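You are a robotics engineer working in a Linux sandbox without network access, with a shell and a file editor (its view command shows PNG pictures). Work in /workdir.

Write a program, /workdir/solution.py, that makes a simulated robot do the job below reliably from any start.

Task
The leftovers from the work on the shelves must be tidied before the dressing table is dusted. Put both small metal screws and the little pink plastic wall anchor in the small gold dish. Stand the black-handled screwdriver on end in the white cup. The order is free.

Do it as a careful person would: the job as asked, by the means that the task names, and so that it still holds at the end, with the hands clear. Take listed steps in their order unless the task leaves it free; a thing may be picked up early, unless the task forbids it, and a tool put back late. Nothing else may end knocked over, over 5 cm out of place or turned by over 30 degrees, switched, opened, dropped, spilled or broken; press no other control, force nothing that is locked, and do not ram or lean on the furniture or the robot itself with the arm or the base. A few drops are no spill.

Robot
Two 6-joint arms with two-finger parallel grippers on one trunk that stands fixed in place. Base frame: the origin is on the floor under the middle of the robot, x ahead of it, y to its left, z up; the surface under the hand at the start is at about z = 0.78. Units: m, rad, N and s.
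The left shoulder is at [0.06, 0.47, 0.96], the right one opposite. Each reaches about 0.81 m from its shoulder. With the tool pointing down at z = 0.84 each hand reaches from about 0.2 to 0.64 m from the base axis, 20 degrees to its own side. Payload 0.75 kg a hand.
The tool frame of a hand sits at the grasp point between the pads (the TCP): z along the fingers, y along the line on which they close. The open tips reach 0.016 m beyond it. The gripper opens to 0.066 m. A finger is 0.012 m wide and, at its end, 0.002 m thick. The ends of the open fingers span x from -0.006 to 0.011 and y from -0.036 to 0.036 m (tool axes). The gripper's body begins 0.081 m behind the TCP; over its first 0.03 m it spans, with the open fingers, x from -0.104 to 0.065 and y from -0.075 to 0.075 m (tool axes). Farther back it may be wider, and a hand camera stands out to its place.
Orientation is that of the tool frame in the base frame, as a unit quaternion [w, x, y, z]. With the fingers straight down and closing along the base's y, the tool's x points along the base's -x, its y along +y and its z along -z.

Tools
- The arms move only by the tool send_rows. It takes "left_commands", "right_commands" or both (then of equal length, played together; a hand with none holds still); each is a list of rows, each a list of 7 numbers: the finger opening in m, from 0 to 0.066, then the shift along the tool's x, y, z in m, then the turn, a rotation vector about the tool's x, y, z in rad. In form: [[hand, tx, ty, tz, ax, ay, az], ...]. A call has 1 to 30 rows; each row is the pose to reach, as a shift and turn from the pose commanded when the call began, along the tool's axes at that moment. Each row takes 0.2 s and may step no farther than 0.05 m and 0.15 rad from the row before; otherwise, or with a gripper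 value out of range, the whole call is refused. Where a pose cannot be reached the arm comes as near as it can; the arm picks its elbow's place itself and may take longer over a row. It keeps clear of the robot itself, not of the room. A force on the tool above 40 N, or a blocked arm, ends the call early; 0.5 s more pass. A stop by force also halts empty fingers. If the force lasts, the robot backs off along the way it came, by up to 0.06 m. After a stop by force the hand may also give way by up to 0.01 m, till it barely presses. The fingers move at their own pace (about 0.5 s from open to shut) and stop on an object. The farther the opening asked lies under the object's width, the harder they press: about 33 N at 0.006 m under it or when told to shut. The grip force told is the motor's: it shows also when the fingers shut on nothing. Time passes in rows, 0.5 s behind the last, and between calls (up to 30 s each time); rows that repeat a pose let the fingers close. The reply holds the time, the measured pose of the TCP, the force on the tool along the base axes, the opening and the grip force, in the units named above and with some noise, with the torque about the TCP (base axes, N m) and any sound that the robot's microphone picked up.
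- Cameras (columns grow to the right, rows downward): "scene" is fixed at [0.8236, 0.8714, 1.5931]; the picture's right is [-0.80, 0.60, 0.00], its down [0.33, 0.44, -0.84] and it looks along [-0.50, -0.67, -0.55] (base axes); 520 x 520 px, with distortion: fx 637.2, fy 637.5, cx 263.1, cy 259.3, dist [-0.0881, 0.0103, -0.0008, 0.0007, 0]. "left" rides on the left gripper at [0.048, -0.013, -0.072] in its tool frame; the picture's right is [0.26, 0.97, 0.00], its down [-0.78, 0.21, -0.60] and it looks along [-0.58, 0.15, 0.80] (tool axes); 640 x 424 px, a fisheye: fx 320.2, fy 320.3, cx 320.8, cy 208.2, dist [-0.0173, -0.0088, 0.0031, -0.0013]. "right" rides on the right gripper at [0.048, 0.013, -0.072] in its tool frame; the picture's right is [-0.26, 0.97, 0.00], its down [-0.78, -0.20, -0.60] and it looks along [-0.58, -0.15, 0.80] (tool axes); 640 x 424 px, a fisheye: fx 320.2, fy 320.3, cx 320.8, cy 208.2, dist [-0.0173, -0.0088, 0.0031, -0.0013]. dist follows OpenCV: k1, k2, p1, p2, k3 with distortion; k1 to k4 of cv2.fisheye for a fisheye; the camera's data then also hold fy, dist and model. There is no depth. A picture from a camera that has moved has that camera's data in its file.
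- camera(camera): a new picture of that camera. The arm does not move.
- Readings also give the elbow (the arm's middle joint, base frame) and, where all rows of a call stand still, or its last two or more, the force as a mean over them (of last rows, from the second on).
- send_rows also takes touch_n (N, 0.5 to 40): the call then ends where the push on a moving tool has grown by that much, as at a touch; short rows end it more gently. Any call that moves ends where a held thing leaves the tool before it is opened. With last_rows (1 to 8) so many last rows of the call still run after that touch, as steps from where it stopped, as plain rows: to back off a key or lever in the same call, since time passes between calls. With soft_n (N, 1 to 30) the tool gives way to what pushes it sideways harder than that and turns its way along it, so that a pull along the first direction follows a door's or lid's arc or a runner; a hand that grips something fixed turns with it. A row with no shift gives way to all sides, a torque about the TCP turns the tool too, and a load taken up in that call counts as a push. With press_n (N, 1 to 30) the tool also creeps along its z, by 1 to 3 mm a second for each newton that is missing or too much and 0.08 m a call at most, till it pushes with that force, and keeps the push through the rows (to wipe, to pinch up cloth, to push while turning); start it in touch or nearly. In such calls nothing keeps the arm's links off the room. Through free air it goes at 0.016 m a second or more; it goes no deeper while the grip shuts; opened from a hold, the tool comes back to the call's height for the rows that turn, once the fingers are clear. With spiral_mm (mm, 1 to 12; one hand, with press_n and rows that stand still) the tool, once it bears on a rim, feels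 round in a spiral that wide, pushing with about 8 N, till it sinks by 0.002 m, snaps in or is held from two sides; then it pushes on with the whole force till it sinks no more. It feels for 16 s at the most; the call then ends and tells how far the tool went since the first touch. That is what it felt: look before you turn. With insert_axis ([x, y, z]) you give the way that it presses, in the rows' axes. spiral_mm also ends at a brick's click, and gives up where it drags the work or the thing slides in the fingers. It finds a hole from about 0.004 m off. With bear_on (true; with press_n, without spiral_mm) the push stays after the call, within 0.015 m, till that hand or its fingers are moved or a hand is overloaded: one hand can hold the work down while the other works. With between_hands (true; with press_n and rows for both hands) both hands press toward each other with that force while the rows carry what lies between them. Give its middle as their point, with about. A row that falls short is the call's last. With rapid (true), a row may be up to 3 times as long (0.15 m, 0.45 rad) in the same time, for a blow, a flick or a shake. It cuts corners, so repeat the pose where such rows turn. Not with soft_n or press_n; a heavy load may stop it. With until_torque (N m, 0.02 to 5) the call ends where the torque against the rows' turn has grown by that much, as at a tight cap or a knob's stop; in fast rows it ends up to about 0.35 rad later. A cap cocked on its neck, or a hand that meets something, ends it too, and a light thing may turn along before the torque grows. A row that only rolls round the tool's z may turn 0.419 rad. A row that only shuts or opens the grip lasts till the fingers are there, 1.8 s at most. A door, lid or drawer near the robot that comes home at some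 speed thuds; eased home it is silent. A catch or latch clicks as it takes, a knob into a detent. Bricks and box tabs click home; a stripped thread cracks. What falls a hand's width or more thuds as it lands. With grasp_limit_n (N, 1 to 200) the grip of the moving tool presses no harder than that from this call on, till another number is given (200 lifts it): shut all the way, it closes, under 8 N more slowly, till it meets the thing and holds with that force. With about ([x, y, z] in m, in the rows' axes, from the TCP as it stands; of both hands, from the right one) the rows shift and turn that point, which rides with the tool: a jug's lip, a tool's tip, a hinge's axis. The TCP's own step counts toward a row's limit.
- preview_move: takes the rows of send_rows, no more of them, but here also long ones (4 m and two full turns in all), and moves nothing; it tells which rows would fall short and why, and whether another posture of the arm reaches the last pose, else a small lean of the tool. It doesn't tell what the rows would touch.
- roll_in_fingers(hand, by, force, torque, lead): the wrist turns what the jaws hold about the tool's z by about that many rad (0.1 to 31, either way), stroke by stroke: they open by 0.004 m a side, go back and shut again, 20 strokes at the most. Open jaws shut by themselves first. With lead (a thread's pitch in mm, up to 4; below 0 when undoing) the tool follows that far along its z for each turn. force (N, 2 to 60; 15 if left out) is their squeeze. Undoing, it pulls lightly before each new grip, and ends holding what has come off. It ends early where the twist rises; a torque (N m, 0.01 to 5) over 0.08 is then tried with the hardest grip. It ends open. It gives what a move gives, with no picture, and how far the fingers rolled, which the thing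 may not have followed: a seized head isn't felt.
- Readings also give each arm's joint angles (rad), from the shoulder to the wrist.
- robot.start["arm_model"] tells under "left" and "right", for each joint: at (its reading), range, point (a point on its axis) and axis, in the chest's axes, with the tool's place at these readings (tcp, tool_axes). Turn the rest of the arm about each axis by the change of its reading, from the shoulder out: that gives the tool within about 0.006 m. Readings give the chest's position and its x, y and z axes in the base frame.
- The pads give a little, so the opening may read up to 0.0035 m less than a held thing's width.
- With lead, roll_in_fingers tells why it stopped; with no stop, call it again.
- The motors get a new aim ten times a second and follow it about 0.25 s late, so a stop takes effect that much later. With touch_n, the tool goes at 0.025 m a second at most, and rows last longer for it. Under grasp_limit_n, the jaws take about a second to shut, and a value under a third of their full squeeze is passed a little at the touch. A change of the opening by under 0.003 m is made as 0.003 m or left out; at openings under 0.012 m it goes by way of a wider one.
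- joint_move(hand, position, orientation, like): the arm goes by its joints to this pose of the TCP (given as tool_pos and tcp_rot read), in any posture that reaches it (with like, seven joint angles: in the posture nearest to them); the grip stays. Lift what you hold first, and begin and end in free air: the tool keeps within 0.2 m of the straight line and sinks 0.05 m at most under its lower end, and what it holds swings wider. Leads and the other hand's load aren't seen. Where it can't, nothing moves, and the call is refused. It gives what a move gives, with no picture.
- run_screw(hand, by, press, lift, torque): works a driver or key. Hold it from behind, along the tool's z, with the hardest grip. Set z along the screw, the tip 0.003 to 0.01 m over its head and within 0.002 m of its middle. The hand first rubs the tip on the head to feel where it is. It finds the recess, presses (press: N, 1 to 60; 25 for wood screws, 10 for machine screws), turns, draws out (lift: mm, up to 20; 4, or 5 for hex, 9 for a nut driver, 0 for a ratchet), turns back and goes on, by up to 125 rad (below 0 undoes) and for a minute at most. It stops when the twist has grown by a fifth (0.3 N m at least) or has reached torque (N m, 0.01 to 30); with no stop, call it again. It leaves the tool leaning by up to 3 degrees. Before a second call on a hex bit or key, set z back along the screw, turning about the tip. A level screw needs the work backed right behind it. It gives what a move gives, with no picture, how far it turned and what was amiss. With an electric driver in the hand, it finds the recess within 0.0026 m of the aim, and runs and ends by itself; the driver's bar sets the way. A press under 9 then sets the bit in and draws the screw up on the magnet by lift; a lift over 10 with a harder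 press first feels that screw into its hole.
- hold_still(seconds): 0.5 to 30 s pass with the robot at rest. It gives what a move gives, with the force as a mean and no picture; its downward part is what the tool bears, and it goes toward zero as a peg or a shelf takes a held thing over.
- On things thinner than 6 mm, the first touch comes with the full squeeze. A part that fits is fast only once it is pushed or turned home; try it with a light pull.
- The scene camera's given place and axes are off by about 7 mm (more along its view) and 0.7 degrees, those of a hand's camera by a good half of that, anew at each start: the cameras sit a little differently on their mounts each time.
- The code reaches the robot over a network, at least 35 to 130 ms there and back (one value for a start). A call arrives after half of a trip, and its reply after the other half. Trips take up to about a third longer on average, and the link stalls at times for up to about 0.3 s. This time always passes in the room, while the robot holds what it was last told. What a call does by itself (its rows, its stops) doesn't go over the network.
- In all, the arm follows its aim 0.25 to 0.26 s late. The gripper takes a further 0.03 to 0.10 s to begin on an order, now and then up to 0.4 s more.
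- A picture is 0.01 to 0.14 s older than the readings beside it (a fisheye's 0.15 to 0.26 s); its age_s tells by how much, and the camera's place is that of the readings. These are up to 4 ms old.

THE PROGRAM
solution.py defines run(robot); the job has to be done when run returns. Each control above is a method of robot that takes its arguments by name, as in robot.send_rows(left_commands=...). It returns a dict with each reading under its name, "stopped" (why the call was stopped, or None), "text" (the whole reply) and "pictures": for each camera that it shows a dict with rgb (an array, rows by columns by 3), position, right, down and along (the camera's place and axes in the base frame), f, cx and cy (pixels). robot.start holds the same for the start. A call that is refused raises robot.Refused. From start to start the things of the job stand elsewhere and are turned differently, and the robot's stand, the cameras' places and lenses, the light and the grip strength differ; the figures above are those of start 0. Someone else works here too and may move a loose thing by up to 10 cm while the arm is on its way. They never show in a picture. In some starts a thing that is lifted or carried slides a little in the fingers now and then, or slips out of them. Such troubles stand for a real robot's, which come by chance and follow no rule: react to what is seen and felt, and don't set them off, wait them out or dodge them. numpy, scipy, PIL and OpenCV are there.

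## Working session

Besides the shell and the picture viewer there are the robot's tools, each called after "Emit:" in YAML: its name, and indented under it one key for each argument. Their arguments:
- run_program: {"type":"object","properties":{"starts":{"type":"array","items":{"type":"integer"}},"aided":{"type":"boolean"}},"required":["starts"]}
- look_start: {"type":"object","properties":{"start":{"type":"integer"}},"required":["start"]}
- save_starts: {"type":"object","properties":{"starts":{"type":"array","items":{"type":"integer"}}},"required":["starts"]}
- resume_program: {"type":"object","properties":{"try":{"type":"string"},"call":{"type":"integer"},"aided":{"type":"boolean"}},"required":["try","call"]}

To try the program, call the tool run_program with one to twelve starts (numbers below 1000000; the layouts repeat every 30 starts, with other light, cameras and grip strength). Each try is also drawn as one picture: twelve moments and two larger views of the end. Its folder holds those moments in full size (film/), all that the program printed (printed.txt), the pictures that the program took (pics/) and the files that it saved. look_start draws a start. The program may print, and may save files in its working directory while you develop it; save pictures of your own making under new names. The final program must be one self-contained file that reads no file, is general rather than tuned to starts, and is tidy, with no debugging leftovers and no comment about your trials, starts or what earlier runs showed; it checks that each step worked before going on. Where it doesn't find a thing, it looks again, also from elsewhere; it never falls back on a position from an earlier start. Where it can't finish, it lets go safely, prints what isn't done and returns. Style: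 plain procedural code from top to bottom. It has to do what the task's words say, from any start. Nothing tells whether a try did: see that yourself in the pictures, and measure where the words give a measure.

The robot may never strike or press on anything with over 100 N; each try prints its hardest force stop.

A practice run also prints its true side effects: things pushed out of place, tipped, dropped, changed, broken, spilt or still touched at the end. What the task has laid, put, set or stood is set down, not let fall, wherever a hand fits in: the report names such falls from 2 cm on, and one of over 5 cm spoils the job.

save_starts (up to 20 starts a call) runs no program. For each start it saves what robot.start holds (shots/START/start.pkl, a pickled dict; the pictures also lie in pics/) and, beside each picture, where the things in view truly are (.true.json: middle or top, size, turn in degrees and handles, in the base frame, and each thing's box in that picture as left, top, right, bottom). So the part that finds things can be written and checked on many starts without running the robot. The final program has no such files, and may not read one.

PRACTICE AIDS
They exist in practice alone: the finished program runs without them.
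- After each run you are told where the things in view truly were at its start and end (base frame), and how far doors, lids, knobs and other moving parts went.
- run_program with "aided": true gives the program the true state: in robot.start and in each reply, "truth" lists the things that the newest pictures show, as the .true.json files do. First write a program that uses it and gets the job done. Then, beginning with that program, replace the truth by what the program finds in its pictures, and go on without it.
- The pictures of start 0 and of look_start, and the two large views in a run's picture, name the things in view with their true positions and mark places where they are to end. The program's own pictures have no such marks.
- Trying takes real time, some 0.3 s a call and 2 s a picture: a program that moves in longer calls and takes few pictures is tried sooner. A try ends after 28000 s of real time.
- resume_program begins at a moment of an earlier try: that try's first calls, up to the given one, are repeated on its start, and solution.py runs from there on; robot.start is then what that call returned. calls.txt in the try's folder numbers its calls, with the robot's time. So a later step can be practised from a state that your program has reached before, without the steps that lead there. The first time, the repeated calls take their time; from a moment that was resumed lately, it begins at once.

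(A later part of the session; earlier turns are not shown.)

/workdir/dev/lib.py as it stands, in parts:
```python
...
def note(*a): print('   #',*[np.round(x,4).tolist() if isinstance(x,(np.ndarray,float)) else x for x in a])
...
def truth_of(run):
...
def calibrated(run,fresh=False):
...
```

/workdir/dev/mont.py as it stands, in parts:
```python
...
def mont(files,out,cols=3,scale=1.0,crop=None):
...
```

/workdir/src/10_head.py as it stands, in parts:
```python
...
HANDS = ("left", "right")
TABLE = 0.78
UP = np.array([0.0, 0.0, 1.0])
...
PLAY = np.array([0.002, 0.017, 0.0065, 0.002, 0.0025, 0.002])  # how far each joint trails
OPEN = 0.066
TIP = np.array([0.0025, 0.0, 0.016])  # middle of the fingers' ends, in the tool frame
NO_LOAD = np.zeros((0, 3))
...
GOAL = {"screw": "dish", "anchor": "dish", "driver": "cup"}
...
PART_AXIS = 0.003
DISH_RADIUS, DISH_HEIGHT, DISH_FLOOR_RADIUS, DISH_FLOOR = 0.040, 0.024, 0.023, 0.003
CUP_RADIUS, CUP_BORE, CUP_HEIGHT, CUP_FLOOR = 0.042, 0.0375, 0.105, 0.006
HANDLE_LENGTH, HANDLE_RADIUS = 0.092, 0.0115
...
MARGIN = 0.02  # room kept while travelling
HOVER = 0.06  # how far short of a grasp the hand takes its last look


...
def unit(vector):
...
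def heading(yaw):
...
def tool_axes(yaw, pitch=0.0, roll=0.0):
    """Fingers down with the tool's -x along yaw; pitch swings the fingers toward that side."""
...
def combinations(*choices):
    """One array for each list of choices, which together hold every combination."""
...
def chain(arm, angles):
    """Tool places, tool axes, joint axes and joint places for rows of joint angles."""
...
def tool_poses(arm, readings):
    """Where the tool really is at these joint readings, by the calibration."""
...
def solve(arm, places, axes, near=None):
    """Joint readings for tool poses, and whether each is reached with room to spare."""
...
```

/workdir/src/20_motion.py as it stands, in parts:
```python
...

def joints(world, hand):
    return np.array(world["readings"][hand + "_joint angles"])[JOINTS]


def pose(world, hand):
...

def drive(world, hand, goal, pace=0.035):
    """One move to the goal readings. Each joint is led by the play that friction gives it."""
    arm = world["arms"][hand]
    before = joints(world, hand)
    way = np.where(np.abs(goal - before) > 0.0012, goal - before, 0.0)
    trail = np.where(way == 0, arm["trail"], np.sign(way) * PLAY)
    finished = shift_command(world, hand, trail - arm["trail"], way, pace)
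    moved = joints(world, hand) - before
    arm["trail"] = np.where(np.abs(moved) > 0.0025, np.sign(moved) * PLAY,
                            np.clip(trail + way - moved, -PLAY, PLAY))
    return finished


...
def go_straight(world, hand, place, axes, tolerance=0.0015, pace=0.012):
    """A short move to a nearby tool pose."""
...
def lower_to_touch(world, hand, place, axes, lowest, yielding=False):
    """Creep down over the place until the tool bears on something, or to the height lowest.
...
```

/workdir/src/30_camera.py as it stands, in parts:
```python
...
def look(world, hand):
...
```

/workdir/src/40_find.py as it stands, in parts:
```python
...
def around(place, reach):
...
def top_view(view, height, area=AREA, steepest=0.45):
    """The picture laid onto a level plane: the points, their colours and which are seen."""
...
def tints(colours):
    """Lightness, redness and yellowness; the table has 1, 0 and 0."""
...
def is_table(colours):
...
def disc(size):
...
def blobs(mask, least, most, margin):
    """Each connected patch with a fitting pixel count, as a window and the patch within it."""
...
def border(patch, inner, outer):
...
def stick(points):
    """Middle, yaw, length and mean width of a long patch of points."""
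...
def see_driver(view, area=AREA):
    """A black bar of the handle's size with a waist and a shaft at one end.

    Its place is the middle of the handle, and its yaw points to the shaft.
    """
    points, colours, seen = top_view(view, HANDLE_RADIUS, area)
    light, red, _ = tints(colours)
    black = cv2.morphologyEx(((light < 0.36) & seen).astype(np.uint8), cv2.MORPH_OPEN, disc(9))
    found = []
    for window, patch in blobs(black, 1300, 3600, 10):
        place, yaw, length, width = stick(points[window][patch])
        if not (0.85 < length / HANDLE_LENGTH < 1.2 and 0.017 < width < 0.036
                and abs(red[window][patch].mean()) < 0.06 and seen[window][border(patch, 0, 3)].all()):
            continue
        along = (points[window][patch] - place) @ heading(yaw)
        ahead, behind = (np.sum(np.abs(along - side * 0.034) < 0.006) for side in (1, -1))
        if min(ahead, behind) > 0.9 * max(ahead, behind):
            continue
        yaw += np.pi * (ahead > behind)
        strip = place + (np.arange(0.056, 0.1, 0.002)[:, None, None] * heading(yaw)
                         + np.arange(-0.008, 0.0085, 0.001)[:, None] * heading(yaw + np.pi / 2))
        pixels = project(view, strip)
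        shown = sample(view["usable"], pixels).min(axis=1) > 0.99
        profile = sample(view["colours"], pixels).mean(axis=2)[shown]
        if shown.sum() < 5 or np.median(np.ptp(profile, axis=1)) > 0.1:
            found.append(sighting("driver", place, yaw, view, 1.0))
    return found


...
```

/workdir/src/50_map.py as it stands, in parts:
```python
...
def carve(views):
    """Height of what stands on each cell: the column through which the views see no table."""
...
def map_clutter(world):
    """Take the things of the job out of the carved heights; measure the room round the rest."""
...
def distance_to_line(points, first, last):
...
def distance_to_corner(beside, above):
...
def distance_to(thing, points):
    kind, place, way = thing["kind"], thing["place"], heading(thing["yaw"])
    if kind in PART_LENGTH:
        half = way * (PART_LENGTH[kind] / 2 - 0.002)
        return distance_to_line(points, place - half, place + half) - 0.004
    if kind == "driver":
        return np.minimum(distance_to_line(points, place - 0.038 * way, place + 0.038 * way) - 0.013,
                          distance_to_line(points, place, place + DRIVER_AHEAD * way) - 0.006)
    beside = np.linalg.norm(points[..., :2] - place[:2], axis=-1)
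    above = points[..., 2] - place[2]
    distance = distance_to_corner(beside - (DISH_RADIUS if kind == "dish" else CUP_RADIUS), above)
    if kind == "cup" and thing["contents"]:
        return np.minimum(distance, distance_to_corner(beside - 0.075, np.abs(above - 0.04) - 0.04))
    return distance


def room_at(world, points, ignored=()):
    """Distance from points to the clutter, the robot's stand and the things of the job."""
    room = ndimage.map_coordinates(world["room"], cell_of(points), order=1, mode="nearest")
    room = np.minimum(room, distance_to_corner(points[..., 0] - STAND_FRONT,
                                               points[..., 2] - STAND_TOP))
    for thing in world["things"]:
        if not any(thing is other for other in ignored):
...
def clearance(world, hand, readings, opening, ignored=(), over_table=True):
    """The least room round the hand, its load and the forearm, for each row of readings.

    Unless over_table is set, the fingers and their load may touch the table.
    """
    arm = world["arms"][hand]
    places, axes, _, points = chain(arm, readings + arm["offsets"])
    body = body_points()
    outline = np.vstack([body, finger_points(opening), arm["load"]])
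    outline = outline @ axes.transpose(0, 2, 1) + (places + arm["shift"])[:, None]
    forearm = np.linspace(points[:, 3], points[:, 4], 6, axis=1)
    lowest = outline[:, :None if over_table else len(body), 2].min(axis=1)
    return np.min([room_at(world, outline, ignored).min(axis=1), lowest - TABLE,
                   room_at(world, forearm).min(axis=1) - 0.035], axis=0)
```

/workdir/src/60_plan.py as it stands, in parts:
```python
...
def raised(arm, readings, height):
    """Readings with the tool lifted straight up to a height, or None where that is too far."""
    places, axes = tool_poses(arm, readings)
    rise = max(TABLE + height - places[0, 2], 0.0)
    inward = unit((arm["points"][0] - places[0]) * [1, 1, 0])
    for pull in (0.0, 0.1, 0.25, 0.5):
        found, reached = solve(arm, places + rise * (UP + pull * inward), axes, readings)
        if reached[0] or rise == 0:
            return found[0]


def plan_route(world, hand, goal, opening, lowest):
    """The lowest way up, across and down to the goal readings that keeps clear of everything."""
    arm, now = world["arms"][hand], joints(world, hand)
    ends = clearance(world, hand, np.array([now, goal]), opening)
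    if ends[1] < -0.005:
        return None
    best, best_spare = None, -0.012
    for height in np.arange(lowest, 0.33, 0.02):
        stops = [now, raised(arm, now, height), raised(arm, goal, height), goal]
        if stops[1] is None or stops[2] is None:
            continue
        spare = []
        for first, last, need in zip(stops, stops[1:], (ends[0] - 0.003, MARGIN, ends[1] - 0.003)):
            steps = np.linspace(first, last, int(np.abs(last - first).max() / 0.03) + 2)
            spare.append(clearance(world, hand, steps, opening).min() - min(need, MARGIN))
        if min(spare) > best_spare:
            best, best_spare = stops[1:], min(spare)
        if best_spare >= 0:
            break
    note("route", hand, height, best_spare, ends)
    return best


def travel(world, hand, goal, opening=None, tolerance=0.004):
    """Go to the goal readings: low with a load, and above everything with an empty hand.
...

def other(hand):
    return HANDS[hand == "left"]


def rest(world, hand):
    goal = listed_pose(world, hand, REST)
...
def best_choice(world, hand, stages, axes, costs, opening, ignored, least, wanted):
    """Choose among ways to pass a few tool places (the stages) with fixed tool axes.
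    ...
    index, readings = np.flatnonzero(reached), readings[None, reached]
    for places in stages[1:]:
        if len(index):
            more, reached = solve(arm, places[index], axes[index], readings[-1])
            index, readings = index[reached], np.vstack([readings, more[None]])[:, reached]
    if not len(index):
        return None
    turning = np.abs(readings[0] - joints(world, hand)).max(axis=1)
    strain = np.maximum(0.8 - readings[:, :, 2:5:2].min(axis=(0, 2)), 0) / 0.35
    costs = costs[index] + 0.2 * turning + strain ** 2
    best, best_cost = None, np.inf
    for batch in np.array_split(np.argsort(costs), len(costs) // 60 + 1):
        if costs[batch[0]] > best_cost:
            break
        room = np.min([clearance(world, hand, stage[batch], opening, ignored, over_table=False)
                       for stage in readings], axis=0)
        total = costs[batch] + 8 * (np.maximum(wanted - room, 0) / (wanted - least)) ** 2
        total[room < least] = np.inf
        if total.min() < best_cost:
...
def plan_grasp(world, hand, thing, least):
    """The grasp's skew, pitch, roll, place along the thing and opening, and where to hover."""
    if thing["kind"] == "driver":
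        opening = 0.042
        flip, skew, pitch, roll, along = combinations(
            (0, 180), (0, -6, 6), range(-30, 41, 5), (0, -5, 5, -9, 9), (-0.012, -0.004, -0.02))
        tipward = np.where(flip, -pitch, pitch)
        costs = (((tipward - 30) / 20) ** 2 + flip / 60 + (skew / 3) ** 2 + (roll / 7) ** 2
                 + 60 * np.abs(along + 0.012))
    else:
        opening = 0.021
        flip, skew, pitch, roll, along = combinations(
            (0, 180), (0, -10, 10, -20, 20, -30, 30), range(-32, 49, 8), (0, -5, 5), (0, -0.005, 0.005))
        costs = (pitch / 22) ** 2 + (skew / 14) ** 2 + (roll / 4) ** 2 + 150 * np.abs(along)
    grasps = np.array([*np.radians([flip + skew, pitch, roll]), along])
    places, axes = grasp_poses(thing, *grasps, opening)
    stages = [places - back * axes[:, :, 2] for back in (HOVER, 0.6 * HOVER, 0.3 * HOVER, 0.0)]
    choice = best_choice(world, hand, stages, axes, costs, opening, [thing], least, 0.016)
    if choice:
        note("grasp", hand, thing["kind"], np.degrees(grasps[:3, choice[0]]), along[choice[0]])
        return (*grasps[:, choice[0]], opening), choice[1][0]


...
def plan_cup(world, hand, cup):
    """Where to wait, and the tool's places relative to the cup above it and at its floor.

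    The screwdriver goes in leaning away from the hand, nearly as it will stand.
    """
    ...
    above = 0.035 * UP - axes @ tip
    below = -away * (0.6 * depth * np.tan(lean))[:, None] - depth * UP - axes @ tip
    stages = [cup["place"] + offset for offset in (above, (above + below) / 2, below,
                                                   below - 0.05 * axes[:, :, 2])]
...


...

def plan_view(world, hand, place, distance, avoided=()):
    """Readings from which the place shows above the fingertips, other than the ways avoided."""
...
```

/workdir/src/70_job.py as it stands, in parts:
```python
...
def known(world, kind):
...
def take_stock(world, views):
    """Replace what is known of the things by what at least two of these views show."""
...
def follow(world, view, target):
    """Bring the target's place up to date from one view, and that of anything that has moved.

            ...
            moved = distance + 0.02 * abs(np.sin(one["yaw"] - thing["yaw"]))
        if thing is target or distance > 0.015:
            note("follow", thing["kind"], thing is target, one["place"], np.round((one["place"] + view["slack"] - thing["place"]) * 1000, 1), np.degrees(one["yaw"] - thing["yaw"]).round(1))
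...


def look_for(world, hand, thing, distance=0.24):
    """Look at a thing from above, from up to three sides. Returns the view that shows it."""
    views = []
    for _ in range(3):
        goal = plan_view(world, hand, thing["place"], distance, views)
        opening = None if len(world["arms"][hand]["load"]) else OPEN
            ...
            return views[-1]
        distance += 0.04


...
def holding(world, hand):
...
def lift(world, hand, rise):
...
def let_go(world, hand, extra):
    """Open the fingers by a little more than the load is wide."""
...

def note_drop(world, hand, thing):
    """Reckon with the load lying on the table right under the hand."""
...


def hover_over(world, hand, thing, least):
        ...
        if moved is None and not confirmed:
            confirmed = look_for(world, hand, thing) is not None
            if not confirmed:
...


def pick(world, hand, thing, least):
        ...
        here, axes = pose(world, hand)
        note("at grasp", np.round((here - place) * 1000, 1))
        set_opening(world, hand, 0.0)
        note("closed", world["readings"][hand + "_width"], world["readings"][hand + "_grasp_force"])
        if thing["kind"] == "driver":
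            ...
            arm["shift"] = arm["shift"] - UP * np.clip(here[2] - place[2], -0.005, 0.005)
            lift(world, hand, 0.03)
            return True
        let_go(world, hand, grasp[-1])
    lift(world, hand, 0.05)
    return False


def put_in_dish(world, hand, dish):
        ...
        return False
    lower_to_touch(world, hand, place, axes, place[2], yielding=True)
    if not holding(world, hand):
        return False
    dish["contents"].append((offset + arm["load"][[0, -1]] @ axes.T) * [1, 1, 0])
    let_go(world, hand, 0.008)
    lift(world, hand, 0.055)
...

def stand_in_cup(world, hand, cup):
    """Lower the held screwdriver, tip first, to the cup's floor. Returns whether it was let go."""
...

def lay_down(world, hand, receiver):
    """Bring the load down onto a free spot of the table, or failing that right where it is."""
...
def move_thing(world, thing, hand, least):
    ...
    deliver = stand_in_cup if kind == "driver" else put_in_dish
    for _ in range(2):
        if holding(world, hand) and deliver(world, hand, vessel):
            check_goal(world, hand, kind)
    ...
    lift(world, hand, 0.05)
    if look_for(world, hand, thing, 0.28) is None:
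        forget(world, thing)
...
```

View /workdir/view/a.png

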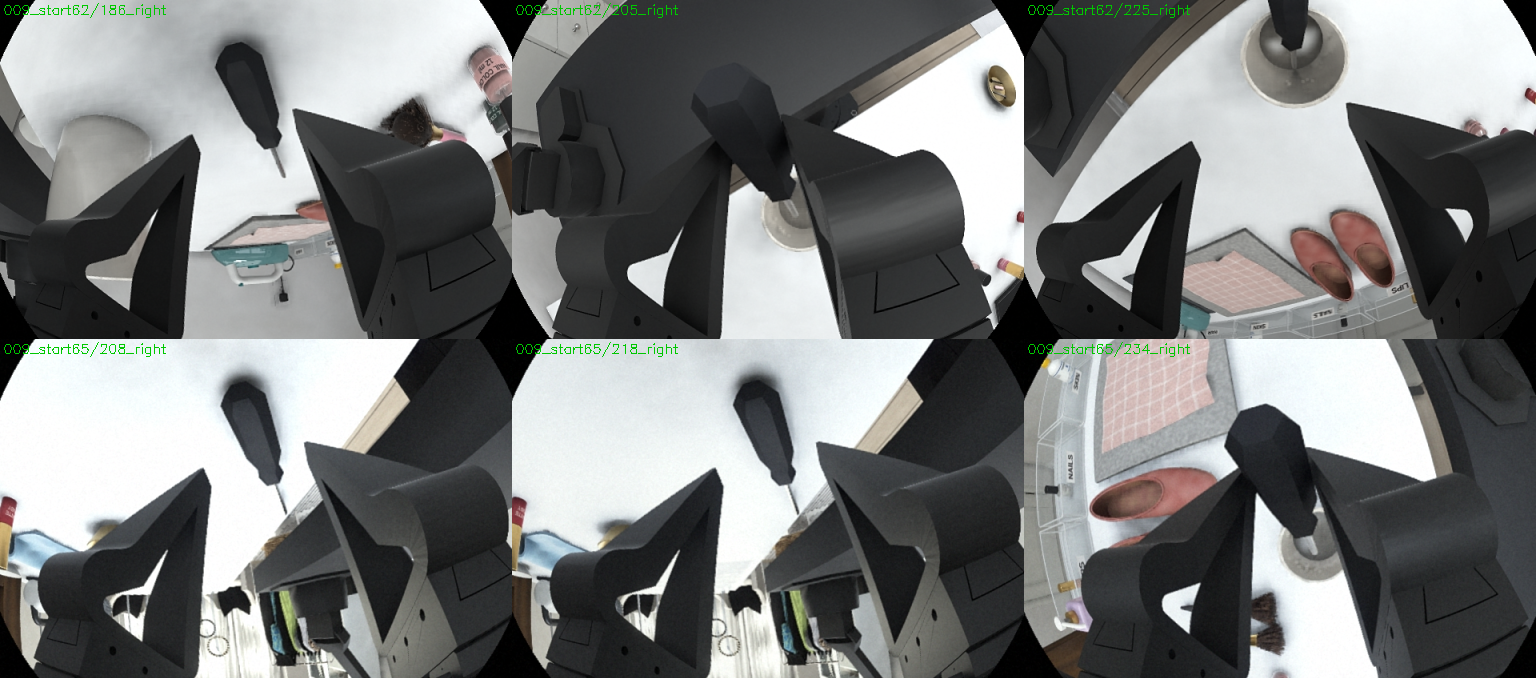

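```bash
cd /workdir && cat > dev/off10.py <<'EOF'
exec(open('/workdir/dev/lib.py').read())
ims=[]
for run,call in [('009_start65',179),('009_start65',188),('009_start62',None),('009_start64',None)]:
    w,V,L=calibrated(run);T=[t for t in truth_of(run) if t['name']=='screwdriver'][0]
    for v in V[16:]:
        if v['hand']!='right' or not 0.04<v['opening']<0.045: continue
        if call and v['call']!=call: continue
        points, colours, seen = top_view(v, HANDLE_RADIUS, around(T['centre'],0.15))
        light, red, _ = tints(colours)
        black = cv2.morphologyEx(((light < 0.36) & seen).astype(np.uint8), cv2.MORPH_OPEN, disc(9))
        for window, patch in blobs(black, 500, 9600, 10):
            place, yaw, length, width = stick(points[window][patch])
            along = (points[window][patch] - place) @ heading(yaw)
            print(run,v['call'],patch.sum(),length,width,red[window][patch].mean(),seen[window][border(patch, 0, 3)].all(),[np.sum(np.abs(along - side * 0.034) < 0.006) for side in (1, -1)], (place-np.array(T['centre'])+heading(np.radians(T['yaw']))*0.043)*1000)
        ims.append(cv2.resize((np.clip(colours*200,0,255)*(0.5+0.5*seen[...,None])).astype(np.uint8)[...,::-1][:300,:300],None,fx=1.3,fy=1.3))
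cv2.imwrite('view/a.png',np.hstack(ims))
EOF
python dev/off10.py
```

```text
   # calibrated 1611 [[13.0, -0.0, 1.0, -41.0, -9.0, -68.0], [7.0, 6.0, -9.0, -18.0, -0.0, -27.0]]
009_start65 179 6122 0.09839867237169894 0.07446819232202555 -0.012620696 False [np.int64(723), np.int64(666)] [-107.3  -67.4    1.5]
009_start65 179 2148 0.11070392728349529 0.020835747691799685 -0.043756276 True [np.int64(280), np.int64(195)] [0.1 1.3 1.5]
009_start65 188 5735 0.09682053575117897 0.07132009233459448 -0.003534151 False [np.int64(687), np.int64(586)] [-104.9  -66.5    1.5]
009_start65 188 2183 0.11161791862716722 0.02094572922652856 -0.026362175 True [np.int64(282), np.int64(198)] [-0.2  1.7  1.5]
   # calibrated 1529 [[-4.0, 0.0, -5.0, 8.0, 26.0, -31.0], [-1.0, -6.0, 0.0, 3.0, 22.0, -16.0]]
009_start62 158 2194 0.10944884015250934 0.021413025300626106 -0.010983991 True [np.int64(207), np.int64(285)] [-1.5  0.5  1.5]
   # calibrated 1614 [[0.0, 4.0, -7.0, -5.0, -0.0, -92.0], [10.0, -4.0, -4.0, -29.0, -4.0, 23.0]]
009_start64 177 2095 0.1049345737550876 0.021385034733974784 0.049969684 True [np.int64(209), np.int64(284)] [ 2.4 -2.4  1.5]
```

View /workdir/view/a.png

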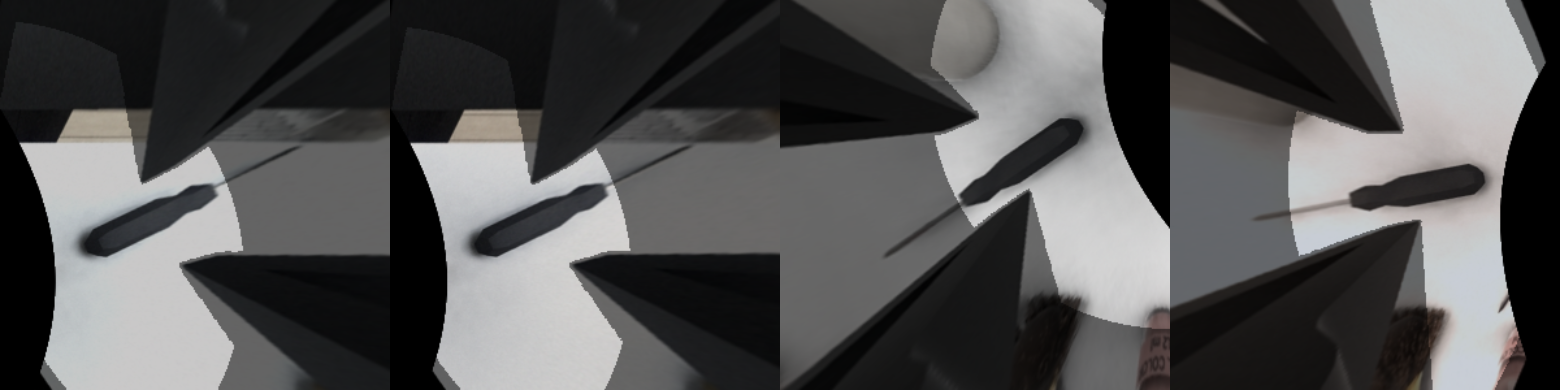

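```bash
cd /workdir && awk '$1>=84 && $1<=168' runs/009_start64/notes.txt | grep -v -E 'choice|settled|route' | cut -c1-200 | head -40; ls runs/009_start64/pics | tr '\n' ' '
```

```text
87 follow screw True [ 0.4275 -0.0234  0.783 ] [-1.3 -0.5  0.5] 0.1
96 touch [-1.9, -3.8, 1.0, -1.6, 0.6, -0.3] [0.0, 1.0, -2.5, 3.8, 1.6, 9.6, 8.1]
97 at grasp [0.1 0.1 0.2]
98 closed 0.0 24.6
100 grasp left screw [190.  16.   0.] 0.0
100 ==== screw left
100 grasp left screw [190.  16.   0.] 0.0
105 not seen screw [('anchor', array([0.361, 0.006, 0.783]))]
109 not seen screw [('driver', array([ 0.407, -0.109,  0.792])), ('anchor', array([0.361, 0.006, 0.783]))]
112 follow screw True [ 0.4761 -0.0568  0.783 ] [ 47.8 -33.5   0.3] 3.8
112 grasp left screw [ 30. -24.   5.] 0.0
117 not seen screw []
131 touch [-4.4, 0.4, -3.9, 0.9, -1.2, -0.4, 0.5, 0.2, -0.6, 0.5, -0.2, -0.0] [0.0, 3.2, 4.3, 6.9, 2.6, -2.7, 4.5, 5.0, 0.2, 8.5, 4.9, 9.0, 11.3]
132 at grasp [ 0.2 -0.5 -0.6]
133 closed 0.0 24.6
135 grasp left anchor [0. 0. 0.] 0.0
135 ==== anchor left
135 grasp left anchor [0. 0. 0.] 0.0
141 follow anchor True [0.362 0.007 0.783] [-1.3 -0.4 -0.2] -0.4
151 touch [-1.4, -3.3, -1.4, -1.1, -1.1, 0.0, -0.0] [0.0, 2.8, 3.9, 4.9, 5.3, 7.8, 9.4, 10.4]
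152 at grasp [ 0.8  0.  -0.1]
153 closed 0.0058 32.2
154 dish plan [105.   0.] -0.011
159 follow dish True [0.4344 0.2563 0.804 ] [0.1 0.2 0.6] 0.0
163 no touch [-1.6, -1.8, -2.2] [0.0, 5.9, 3.9, 5.7]
000_left.json 000_left.png 000_right.json 000_right.png 000_scene.json 000_scene.png 005_left.json 005_left.png 008_left.json 008_left.png 012_left.json 012_left.png 015_left.json 015_left.png 019_left.json 019_left.png 022_left.json 022_left.png 026_left.json 026_left.png 030_left.json 030_left.png 035_right.json 035_right.png 038_right.json 038_right.png 042_right.json 042_right.png 045_right.json 045_right.png 049_right.json 049_right.png 052_right.json 052_right.png 056_right.json 056_right.png 060_right.json 060_right.png 068_left.json 068_left.png 087_left.json 087_left.png 100_left.json 100_left.png 105_left.json 105_left.png 125_left.json 125_left.png 130_left.json 130_left.png 134_left.json 134_left.png 140_left.json 140_left.png 167_left.json 167_left.png 186_left.json 186_left.png 197_left.json 197_left.png 206_right.json 206_right.png 228_right.json 228_right.png 248_right.json 248_right.png 256_left.json 256_left.png 261_left.json 261_left.png 265_left.json 265_left.png 281_left.json 281_left.png 292_left.json 292_left.png 
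```

```bash
cd /workdir && python dev/mont.py a 3 0.8 runs/009_start64/pics/{105,125,130,134,140,256}_left.png
```

```text
(no output)
```

View /workdir/view/a.png

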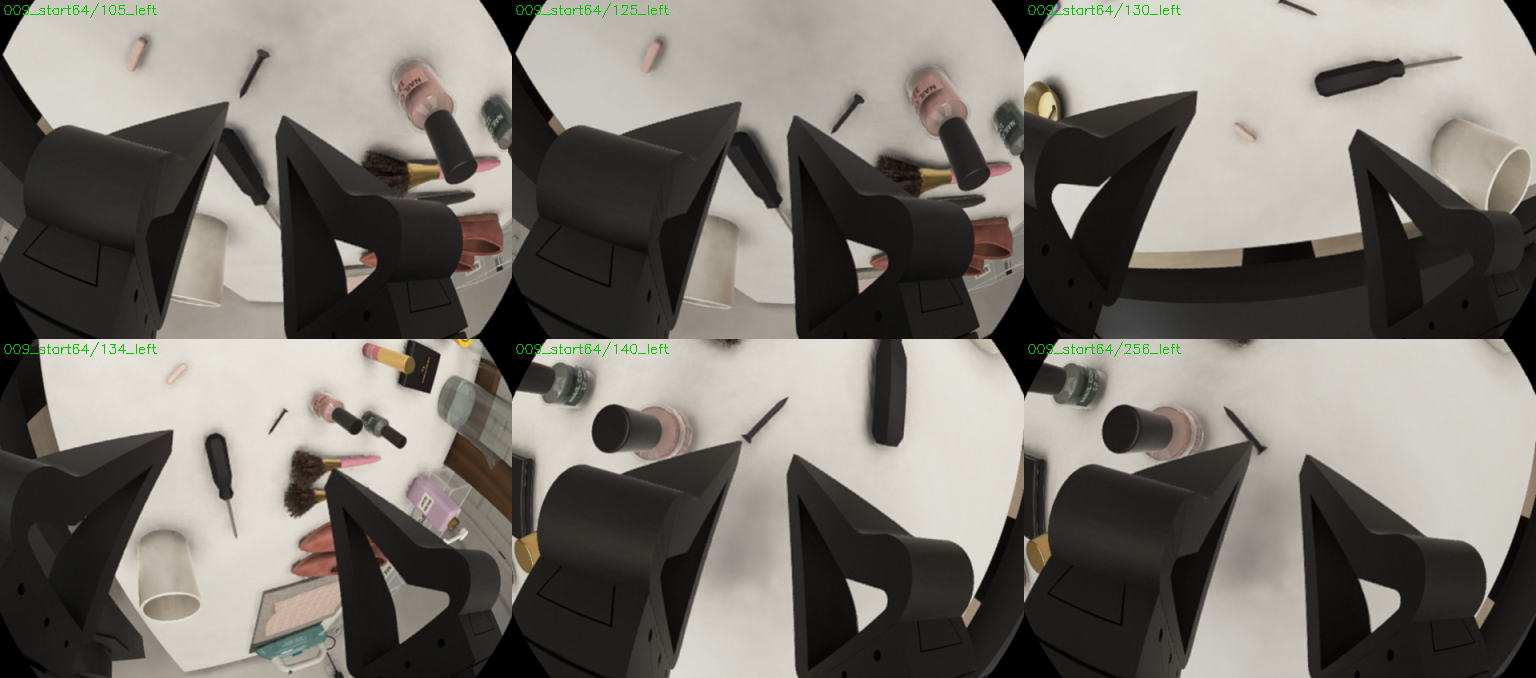

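```bash
cd /workdir && cat > dev/off11.py <<'EOF'
exec(open('/workdir/dev/lib.py').read())
# usage: run:call:x:y ...
ims=[]
for spec in sys.argv[1:]:
    run,call,x,y=spec.split(':');w,V,L=calibrated(run);v=[v for v in V if v['call']==int(call)][0]
    points, colours, seen = top_view(v, PART_AXIS, around([float(x),float(y)],0.1))
    light, red, yellow = tints(colours)
    dark = 1 - light / np.maximum(cv2.morphologyEx(light, cv2.MORPH_CLOSE, disc(13)), 0.05)
    pink = cv2.GaussianBlur(red, (0, 0), 0.8);table=is_table(colours)
    for kind, signal, floor in (("screw", dark, 0.2),("anchor", pink, 0.04)):
        for window, patch in blobs((signal > floor) & seen, 45, 1520, 8):
            level = np.percentile(signal[window][patch], 85)
            core = patch & (signal[window] > 0.45 * level)
            place, yaw, length, width = stick(points[window][core])
            if np.hypot(*(place[:2]-[float(x),float(y)]))>0.025: continue
            free = table[window][border(core, 3, 7) & seen[window]]
            print(spec,kind,patch.sum(),'place',place*1000,'len',round(length*1000,1),'w',round(width*1000,1),'lev',round(level,2),'red',red[window][core].mean().round(3),'yel',yellow[window][core].mean().round(3),'whole',seen[window][border(core, 0, 2)].all(),'free',free.mean().round(2),'light',light[window][core].mean().round(2))
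    ims.append(cv2.resize((np.clip(colours*200,0,255)*(0.5+0.5*seen[...,None])).astype(np.uint8)[...,::-1][:200,:200],None,fx=2,fy=2))
cv2.imwrite('view/a.png',np.hstack(ims))
EOF
grep -E 'not seen|follow' runs/009_start61/notes.txt | cut -c1-200 | head; python dev/off11.py 009_start64:105:0.476:-0.057 009_start64:117:0.476:-0.057
```

```text
58 follow screw True [0.5211 0.082  0.783 ] [ 0.9  0.9 -0.6] 0.8
80 follow dish True [0.3439 0.3207 0.804 ] [ 1.1  1.7 -0.3] 0.0
90 follow dish True [0.3437 0.3216 0.804 ] [-0.1  0.6  0. ] 0.0
96 follow screw True [0.3235 0.0294 0.783 ] [-0.3  0.6 -0.4] -0.0
114 follow dish True [0.3434 0.3212 0.804 ] [-0.3 -0.3 -0.4] 0.0
125 follow dish True [0.3438 0.3215 0.804 ] [0.6 0.1 0.6] 0.0
130 follow anchor True [0.4184 0.0564 0.783 ] [ 0.2 -0.4  1.3] 180.5
158 not seen anchor []
162 not seen anchor []
165 not seen anchor []
009_start64:105:0.476:-0.057 screw 214 place [476.6 -53.4 783. ] len 33.2 w 5.9 lev 0.72 red 0.02 yel 0.007 whole False free 1.0 light 0.35
009_start64:117:0.476:-0.057 screw 173 place [475.5 -55.5 783. ] len 38.1 w 4.4 lev 0.69 red 0.035 yel 0.029 whole False free 1.0 light 0.36
```

```bash
cd /workdir && awk '$1>=150 && $1<=180' runs/009_start61/notes.txt | grep -v -E 'choice|settled|route' | cut -c1-200 | head; python - <<'EOF'
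exec(open('/workdir/dev/lib.py').read())
w,V,L=calibrated('009_start61')
fs=[v['picture']['file'] for v in V if 157<v['call']<176 or v['call']==130];print([(v['call']) for v in V])
import os;os.system('python dev/mont.py a 3 0.8 '+' '.join(fs))
EOF
```

```text
150 at grasp [ 0.3 -1.5  0.1]
151 closed 0.0 23.7
153 grasp left anchor [0. 0. 0.] 0.0
153 ==== anchor left
153 grasp left anchor [0. 0. 0.] 0.0
158 not seen anchor []
162 not seen anchor []
165 not seen anchor []
168 follow anchor True [0.3653 0.0979 0.783 ] [-53.1  41.6   0.4] -359.9
168 grasp left anchor [180.   0.   0.] 0.0
   # calibrated 1702 [[8.0, 11.0, -13.0, -2.0, -8.0, 58.0], [-2.0, -2.0, 4.0, -6.0, 2.0, 47.0]]
[4, 7, 10, 13, 16, 19, 22, 25, 29, 32, 35, 38, 41, 44, 47, 50, 58, 80, 90, 96, 114, 125, 130, 158, 162, 165, 168, 172, 189, 200, 208, 233, 252, 255, 258, 262, 265, 268, 271, 274, 278, 281, 284, 287, 290, 293, 296, 299, 303, 306, 309, 312, 315, 318, 321, 324, 328, 331, 334, 338, 341, 344, 347, 350]
```

View /workdir/view/a.png

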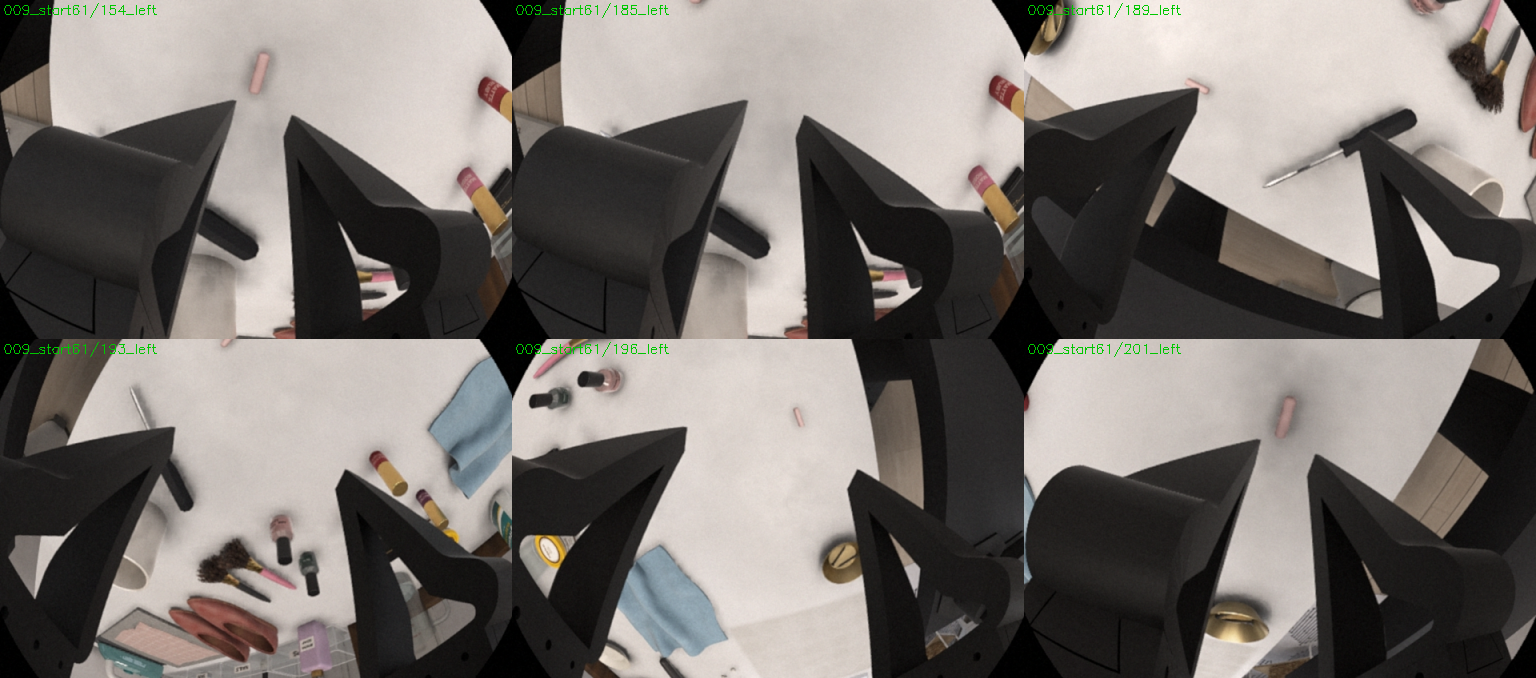

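```bash
cd /workdir && cp -r src src_v1 && python - <<'EOF'
import re
def sub(f,a,b,cnt=1):
    s=open(f).read(); assert s.count(a)>=1,(f,a); assert cnt!=1 or s.count(a)==1,(f,a,s.count(a)); open(f,'w').write(s.replace(a,b))
# ---- motion
f='src/20_motion.py'
sub(f,'''                            np.clip(trail + way - moved, -PLAY, PLAY))
    return finished
''','''                            np.clip(trail + way - moved, -PLAY, PLAY)) * finished
    return finished or stopped_by_friction(world, hand)
''')
sub(f,'''def drive(world, hand, goal, pace=0.035):''','''def stopped_by_friction(world, hand):
    """On a nearly straight arm the joints' friction alone reads as a level force at the limit."""
    return ("force" in str(world["readings"]["stopped"]) and joints(world, hand)[2] < STRETCHED
            and abs(world["readings"][hand + "_force"][2]) < 12.0)


def drive(world, hand, goal, pace=0.035):''')
sub('src/10_head.py','''OPEN = 0.066
''','''STRETCHED = 0.85  # the elbow's angle below which the arm is hard to place
OPEN = 0.066
''')
# ---- find
f='src/40_find.py'
sub(f,'top_view(view, HANDLE_RADIUS, area)','top_view(view, HANDLE_RADIUS, area, steepest=0.33)')
sub(f,'0.85 < length / HANDLE_LENGTH < 1.2 and','0.85 < length / HANDLE_LENGTH < 1.32 and')
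sub(f,'abs(red[window][patch].mean()) < 0.06 and','abs(red[window][patch].mean()) < 0.1 and')
# ---- map
f='src/50_map.py'
sub(f,'''    distance = distance_to_corner(beside - (DISH_RADIUS if kind == "dish" else CUP_RADIUS), above)
    if kind == "cup" and thing["contents"]:
        return np.minimum(distance, distance_to_corner(beside - 0.075, np.abs(above - 0.04) - 0.04))
    return distance
''','''    distance = distance_to_corner(beside - (DISH_RADIUS if kind == "dish" else CUP_RADIUS), above)
    if kind == "cup" and thing["contents"]:
        return np.minimum(distance, distance_to_corner(beside - 0.075, np.abs(above - 0.04) - 0.04))
    return distance


def distance_to_arm(world, hand, points):
    arm = world["arms"][hand]
    tcp, _, _, links = (value[0] for value in chain(arm, joints(world, hand) + arm["offsets"]))
    return np.minimum(distance_to_line(points, 0.7 * tcp + 0.3 * links[4], links[4]) - 0.1,
                      distance_to_line(points, links[3], links[4]) - 0.05)
''')
sub(f,'''    return np.min([room_at(world, outline, ignored).min(axis=1), lowest - TABLE,
                   room_at(world, forearm).min(axis=1) - 0.035], axis=0)''','''    return np.min([room_at(world, outline, ignored).min(axis=1), lowest - TABLE,
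                   room_at(world, forearm).min(axis=1) - 0.035,
                   distance_to_arm(world, other(hand), outline[:, ::3]).min(axis=1)], axis=0)''')
# ---- plan
f='src/60_plan.py'
sub(f,'''def other(hand):
    return HANDS[hand == "left"]


''','')
sub('src/20_motion.py','''def joints(world, hand):''','''def other(hand):
    return HANDS[hand == "left"]


def joints(world, hand):''')
sub(f,'''    """Readings with the tool lifted straight up to a height, or None where that is too far."""
    places, axes = tool_poses(arm, readings)
    rise = max(TABLE + height - places[0, 2], 0.0)
    inward = unit((arm["points"][0] - places[0]) * [1, 1, 0])
    for pull in (0.0, 0.1, 0.25, 0.5):
        found, reached = solve(arm, places + rise * (UP + pull * inward), axes, readings)
        if reached[0] or rise == 0:
            return found[0]
''','''    """Readings with the tool lifted to a height and drawn in as the elbow needs it, or None."""
    places, axes = tool_poses(arm, readings)
    rise = TABLE + height - places[0, 2]
    if rise <= 0:
        return readings
    inward = unit((arm["points"][0] - places[0]) * [1, 1, 0])
    ways = UP + np.outer(np.linspace(0, 0.8, 9), inward)
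    found, reached = solve(arm, places + rise * ways, np.repeat(axes, len(ways), axis=0), readings)
    bend = np.where(reached, np.minimum(found[:, 2], min(readings[2], STRETCHED)), 0.0)
    return found[bend.argmax()] if reached.any() else None
''')
sub(f,'''    """The lowest way up, across and down to the goal readings that keeps clear of everything."""''','''    """The lowest way up, across and down to the goal readings that keeps clear of everything.

    A hand that starts inside the room kept round something may always rise out of it.
    """''')
sub(f,'''        for first, last, need in zip(stops, stops[1:], (ends[0] - 0.003, MARGIN, ends[1] - 0.003)):
''','''        needs = (ends[0] - 0.003 if ends[0] > 0 else -np.inf, MARGIN, ends[1] - 0.003)
        for first, last, need in zip(stops, stops[1:], needs):
''')
sub(f,'''    strain = np.maximum(0.8 - readings[:, :, 2:5:2].min(axis=(0, 2)), 0) / 0.35
    costs = costs[index] + 0.2 * turning + strain ** 2
''','''    strain = np.maximum(STRETCHED - readings[:, :, 2:5:2].min(axis=0), 0) / [0.15, 0.35]
    costs = costs[index] + 0.2 * turning + np.sum(strain ** 2, axis=1)
''')
sub(f,'''        costs = (pitch / 22) ** 2 + (skew / 14) ** 2 + (roll / 4) ** 2 + 150 * np.abs(along)
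''','''        costs = ((pitch / 22) ** 2 + (skew / 14) ** 2 + np.abs(pitch * skew) / 120 + (roll / 4) ** 2
                 + 150 * np.abs(along))
''')
sub(f,'''    stages = [places - back * axes[:, :, 2] for back in (HOVER, 0.6 * HOVER, 0.3 * HOVER, 0.0)]
''','''    stages = [places + part * axes @ HOVER for part in (1.0, 0.6, 0.3, 0.0)]
''')
sub('src/10_head.py','''HOVER = 0.06  # how far short of a grasp the hand takes its last look
''','''HOVER = np.array([-0.008, 0.0, -0.06])  # from a grasp to where the hand looks at the thing
''')
sub(f,'''    below = -away * (0.6 * depth * np.tan(lean))[:, None] - depth * UP - axes @ tip
''','''    below = away * (0.022 - depth * np.tan(lean))[:, None] - depth * UP - axes @ tip
''')
s=open(f).read();i=s.index('def plan_view')
s=s[:i]+'''def plan_view(world, hand, place, distance, slant, avoided):
    """Readings from which the place shows by the fingertips, other than the ways avoided.

    With a slant, the hand looks from its own side and leaves the room over the place free.
    """
    arm = world["arms"][hand]
    yaw, pitch, roll = combinations(np.radians(range(0, 360, 20)), np.radians(range(-30, 46, 15)),
                                    np.radians((-20, 0, 20)))
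    axes = tool_axes(yaw, pitch, roll)
    sight = axes @ unit(TIP + [0.024 if len(arm["load"]) else 0.008, 0, 0] - arm["camera_place"])
    wanted = unit(slant * unit((place - arm["points"][0]) * [0.3, 1, 0]) - UP)
    costs = (8 + 30 * slant) * (1 - sight @ wanted)
    for view in avoided:
        costs += 6 * np.maximum(axes[:, :, 0] @ view["axes"] @ arm["camera_axes"][0], 0)
    places = place - distance * sight - axes @ arm["camera_place"]
    choice = best_choice(world, hand, [places], axes, costs, OPEN, [], MARGIN, 2 * MARGIN)
    if choice:
        return choice[1][0]
'''
open(f,'w').write(s)
# ---- job
f='src/70_job.py'
sub(f,'''        if thing is target or distance > 0.015:''','''        if thing is target or 0.015 < distance < 0.12:''')
sub(f,'''def look_for(world, hand, thing, distance=0.24):
    """Look at a thing from above, from up to three sides. Returns the view that shows it."""''','''def look_for(world, hand, thing, distance=0.28, slant=0.0):
    """Look at a thing from up to three sides. Returns the view that shows it."""''')
sub(f,'plan_view(world, hand, thing["place"], distance, views)','plan_view(world, hand, thing["place"], distance, slant, views)')
sub(f,'        distance += 0.04\n','        distance += 0.03\n')
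sub(f,'note_drop','reckon_dropped',0)
s=open(f).read();i=s.index('def stand_in_cup');j=s.index('def lay_down')
s=s[:i]+'''def in_place(world, hand, thing):
    """Whether a new picture shows the thing where it was thought to be."""
    moved = follow(world, look(world, hand), thing)
    return moved is not None and moved < 0.008


def stand_in_cup(world, hand, cup):
    """Lower the held screwdriver, tip first, to the cup's floor while the other hand watches.

    Returns whether it was let go there.
    """
    if look_for(world, other(hand), cup, 0.4, slant=1.1) is None:
        return False
    plan = plan_cup(world, hand, cup)
    if plan is None or not travel(world, hand, plan[0]):
        return False
    if not (holding(world, hand) and in_place(world, other(hand), cup)):
        return False
    _, above, below, axes = plan
    place = cup["place"] + below
    if not (go_straight(world, hand, cup["place"] + (above + below) / 2, axes, 0.003)
            and in_place(world, other(hand), cup)
            and go_straight(world, hand, place + 0.012 * UP, axes, 0.003)):
        lift(world, hand, 0.13)
        return False
    lower_to_touch(world, hand, place, axes, place[2] - 0.004, yielding=True)
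    note("in cup", np.round((pose(world, hand)[0] - place) * 1000, 1))
    look(world, other(hand))  # DEV
    cup["contents"].append("driver")
    let_go(world, hand, 0.025)
    go_straight(world, hand, pose(world, hand)[0] - 0.06 * axes[:, 2], axes, 0.01)
    lift(world, hand, 0.05)
    rest(world, other(hand))
    return True


'''+s[j:]
open(f,'w').write(s)
sub(f,'''    for _ in range(2):
        if holding(world, hand) and deliver''','''    for _ in range(3):
        if holding(world, hand) and deliver''')
sub(f,'look_for(world, hand, thing, 0.28)','look_for(world, hand, thing)')
sub(f,'''            lift(world, hand, 0.03)
            return True
''','''            lift(world, hand, 0.03)
            look(world, hand)  # DEV
            return True
''')
sub(f,'''    lower_to_touch(world, hand, place, axes, place[2], yielding=True)
    if not holding(world, hand):
        return False
''','''    lower_to_touch(world, hand, place, axes, place[2], yielding=True)
    note("late dish", in_place(world, hand, dish))
    if not holding(world, hand):
        return False
''')
sub(f,'''        note("at grasp", np.round((here - place) * 1000, 1))
''','''        note("at grasp", np.round((here - place) * 1000, 1))
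        look(world, hand)  # DEV
''')
EOF
cat > dev/brief.py <<'EOF'
import sys,glob,re
for pat in sys.argv[1:]:
  for d in sorted(glob.glob('/workdir/runs/'+pat+'*')):
    out=[]
    for l in open(d+'/notes.txt'):
        l=l.strip();w=l.split(' ',2)
        if len(w)<2: out.append(l);continue
        k=w[1]
        if k=='dish' and 'area' in l: out.append('D'+'/'.join(l.split()[3:5]));continue
        if k=='cup' and 'area' in l: out.append('C'+l.split()[3]);continue
        if k in('route','choice','dish','cup'):
            if k=='route' and float(l.split()[4])<-0.004 and sum('route' in o for o in out)<3: out.append(l[:60])
            continue
        if k=='settled':
            if float(l.split()[-1])>5 and l.split()[-2]=='6': out.append(l)
            continue
        if k in('touch','no','calibrated','cpu'): continue
        if k=='late':
            if 'True' not in l: out.append(l)
            continue
        if k=='grasp':
            g=re.sub(r'[\[\]]|\.(?=[ \]])','',re.sub(r'\s+',' ',w[2].split(' ',2)[2])).strip().replace(' ',',')
            if not out or not out[-1].endswith(g): out.append('g'+g)
            continue
        if k=='follow':
            e=[float(x) for x in re.findall(r'\[([^\]]*)\]',l)[1].split()]
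            if max(map(abs,e))>6: out.append(f'{w[0]} MOVED {l.split()[2]} {l.split()[3][0]} {e[:2]}')
            continue
        if k=='stock': out.append(w[0]+' stock '+' '.join(a[0]+b for a,b in re.findall(r"\('(\w+)', (\d+)",l)));continue
        if k=='====': 
            if out and out[-1][0]=='g': out.pop()
            out.append('\n  '+w[0]+' '+w[2].upper());continue
        if k=='at':
            z=float(l.strip(']').split()[-1])
            if abs(z)>2: out.append(f'dz{z}')
            continue
        if k=='in':
            z=float(l.strip(']').split()[-1]); out.append(f'in{z}');continue
        if k=='closed': out.append('w'+w[2].split()[0]);continue
        if k=='not': out.append(w[0]+' unseen '+l.split()[3]);continue
        out.append(re.sub(r'\s+',' ',l)[:120])
    print(d.split('/')[-1],' '.join(out),open(d+'/printed.txt').read()[:300].strip())
EOF
sh dev/build.sh; python - <<'EOF'
exec(open('/workdir/dev/lib.py').read())
for run in ['009_start60','009_start63']:
    w,V,L=calibrated(run);w['tops']=carve(V[:16]);w['things']=[];w['done']=dict.fromkeys(GOAL,0)
    take_stock(w,V[:16]);map_clutter(w);w['readings']=L[51][2] if L[51][0]!='camera' else L[52][2]
    cup=known(w,'cup')[0]
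    g=plan_view(w,'left',cup['place'],0.4,1.1,[]);p,R=tool_poses(w['arms']['left'],g);print(p*1000,R[0][:,2],g)
    for t in w['things'][2:]: plan_grasp(w,'right' if t['kind']=='driver' else 'left',t,0.002)
EOF
```

```text
   # calibrated 1635 [[-7.0, 4.0, -9.0, 12.0, -7.0, 34.0], [6.0, -6.0, 3.0, -19.0, -37.0, 27.0]]
   # stock [('dish', 9, [0.386, 0.287]), ('cup', 5, [0.334, -0.09]), ('driver', 5, [0.329, 0.06]), ('screw', 9, [0.439, 0.056]), ('screw', 4, [0.295, 0.291]), ('anchor', 9, [0.336, 0.001])]
   # choice left 60 0.2999 0.1982
[[ 296.8  130.4 1118. ]] [ 0.2 -0.4 -0.9] [ 0.9 -0.1  1.5  0.1  1.3 -1.2]
   # choice right 549 3.9739 0.022
   # grasp right driver [0.0, 0.0, 5.0] -0.012
   # choice left 999 0.2836 0.0186
   # grasp left screw [0.0, 0.0, 0.0] 0.0
   # choice left 799 0.2943 0.024
   # grasp left screw [0.0, -8.0, 0.0] 0.0
   # choice left 736 2.751 0.0114
   # grasp left anchor [0.0, 24.0, 0.0] 0.0
   # stock [('dish', 7, [0.424, 0.264]), ('cup', 6, [0.414, -0.124]), ('driver', 7, [0.444, -0.003]), ('screw', 11, [0.512, 0.026]), ('screw', 7, [0.347, 0.068]), ('anchor', 6, [0.336, 0.002])]
   # choice left 41 0.3029 0.2082
[[ 370.5   91.4 1113.6]] [ 0.2 -0.4 -0.9] [ 0.8  0.2  1.2  0.1  1.3 -1.2]
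   # choice right 634 8.2475 0.011
   # grasp right driver [0.0, 0.0, 9.0] -0.004
   # choice left 341 1.4759 0.0232
   # grasp left screw [0.0, 24.0, 0.0] 0.0
   # choice left 1336 0.2563 0.0397
   # grasp left screw [0.0, 0.0, 0.0] 0.0
   # choice left 698 0.4674 0.0145
   # grasp left anchor [0.0, 8.0, 0.0] 0.0
```

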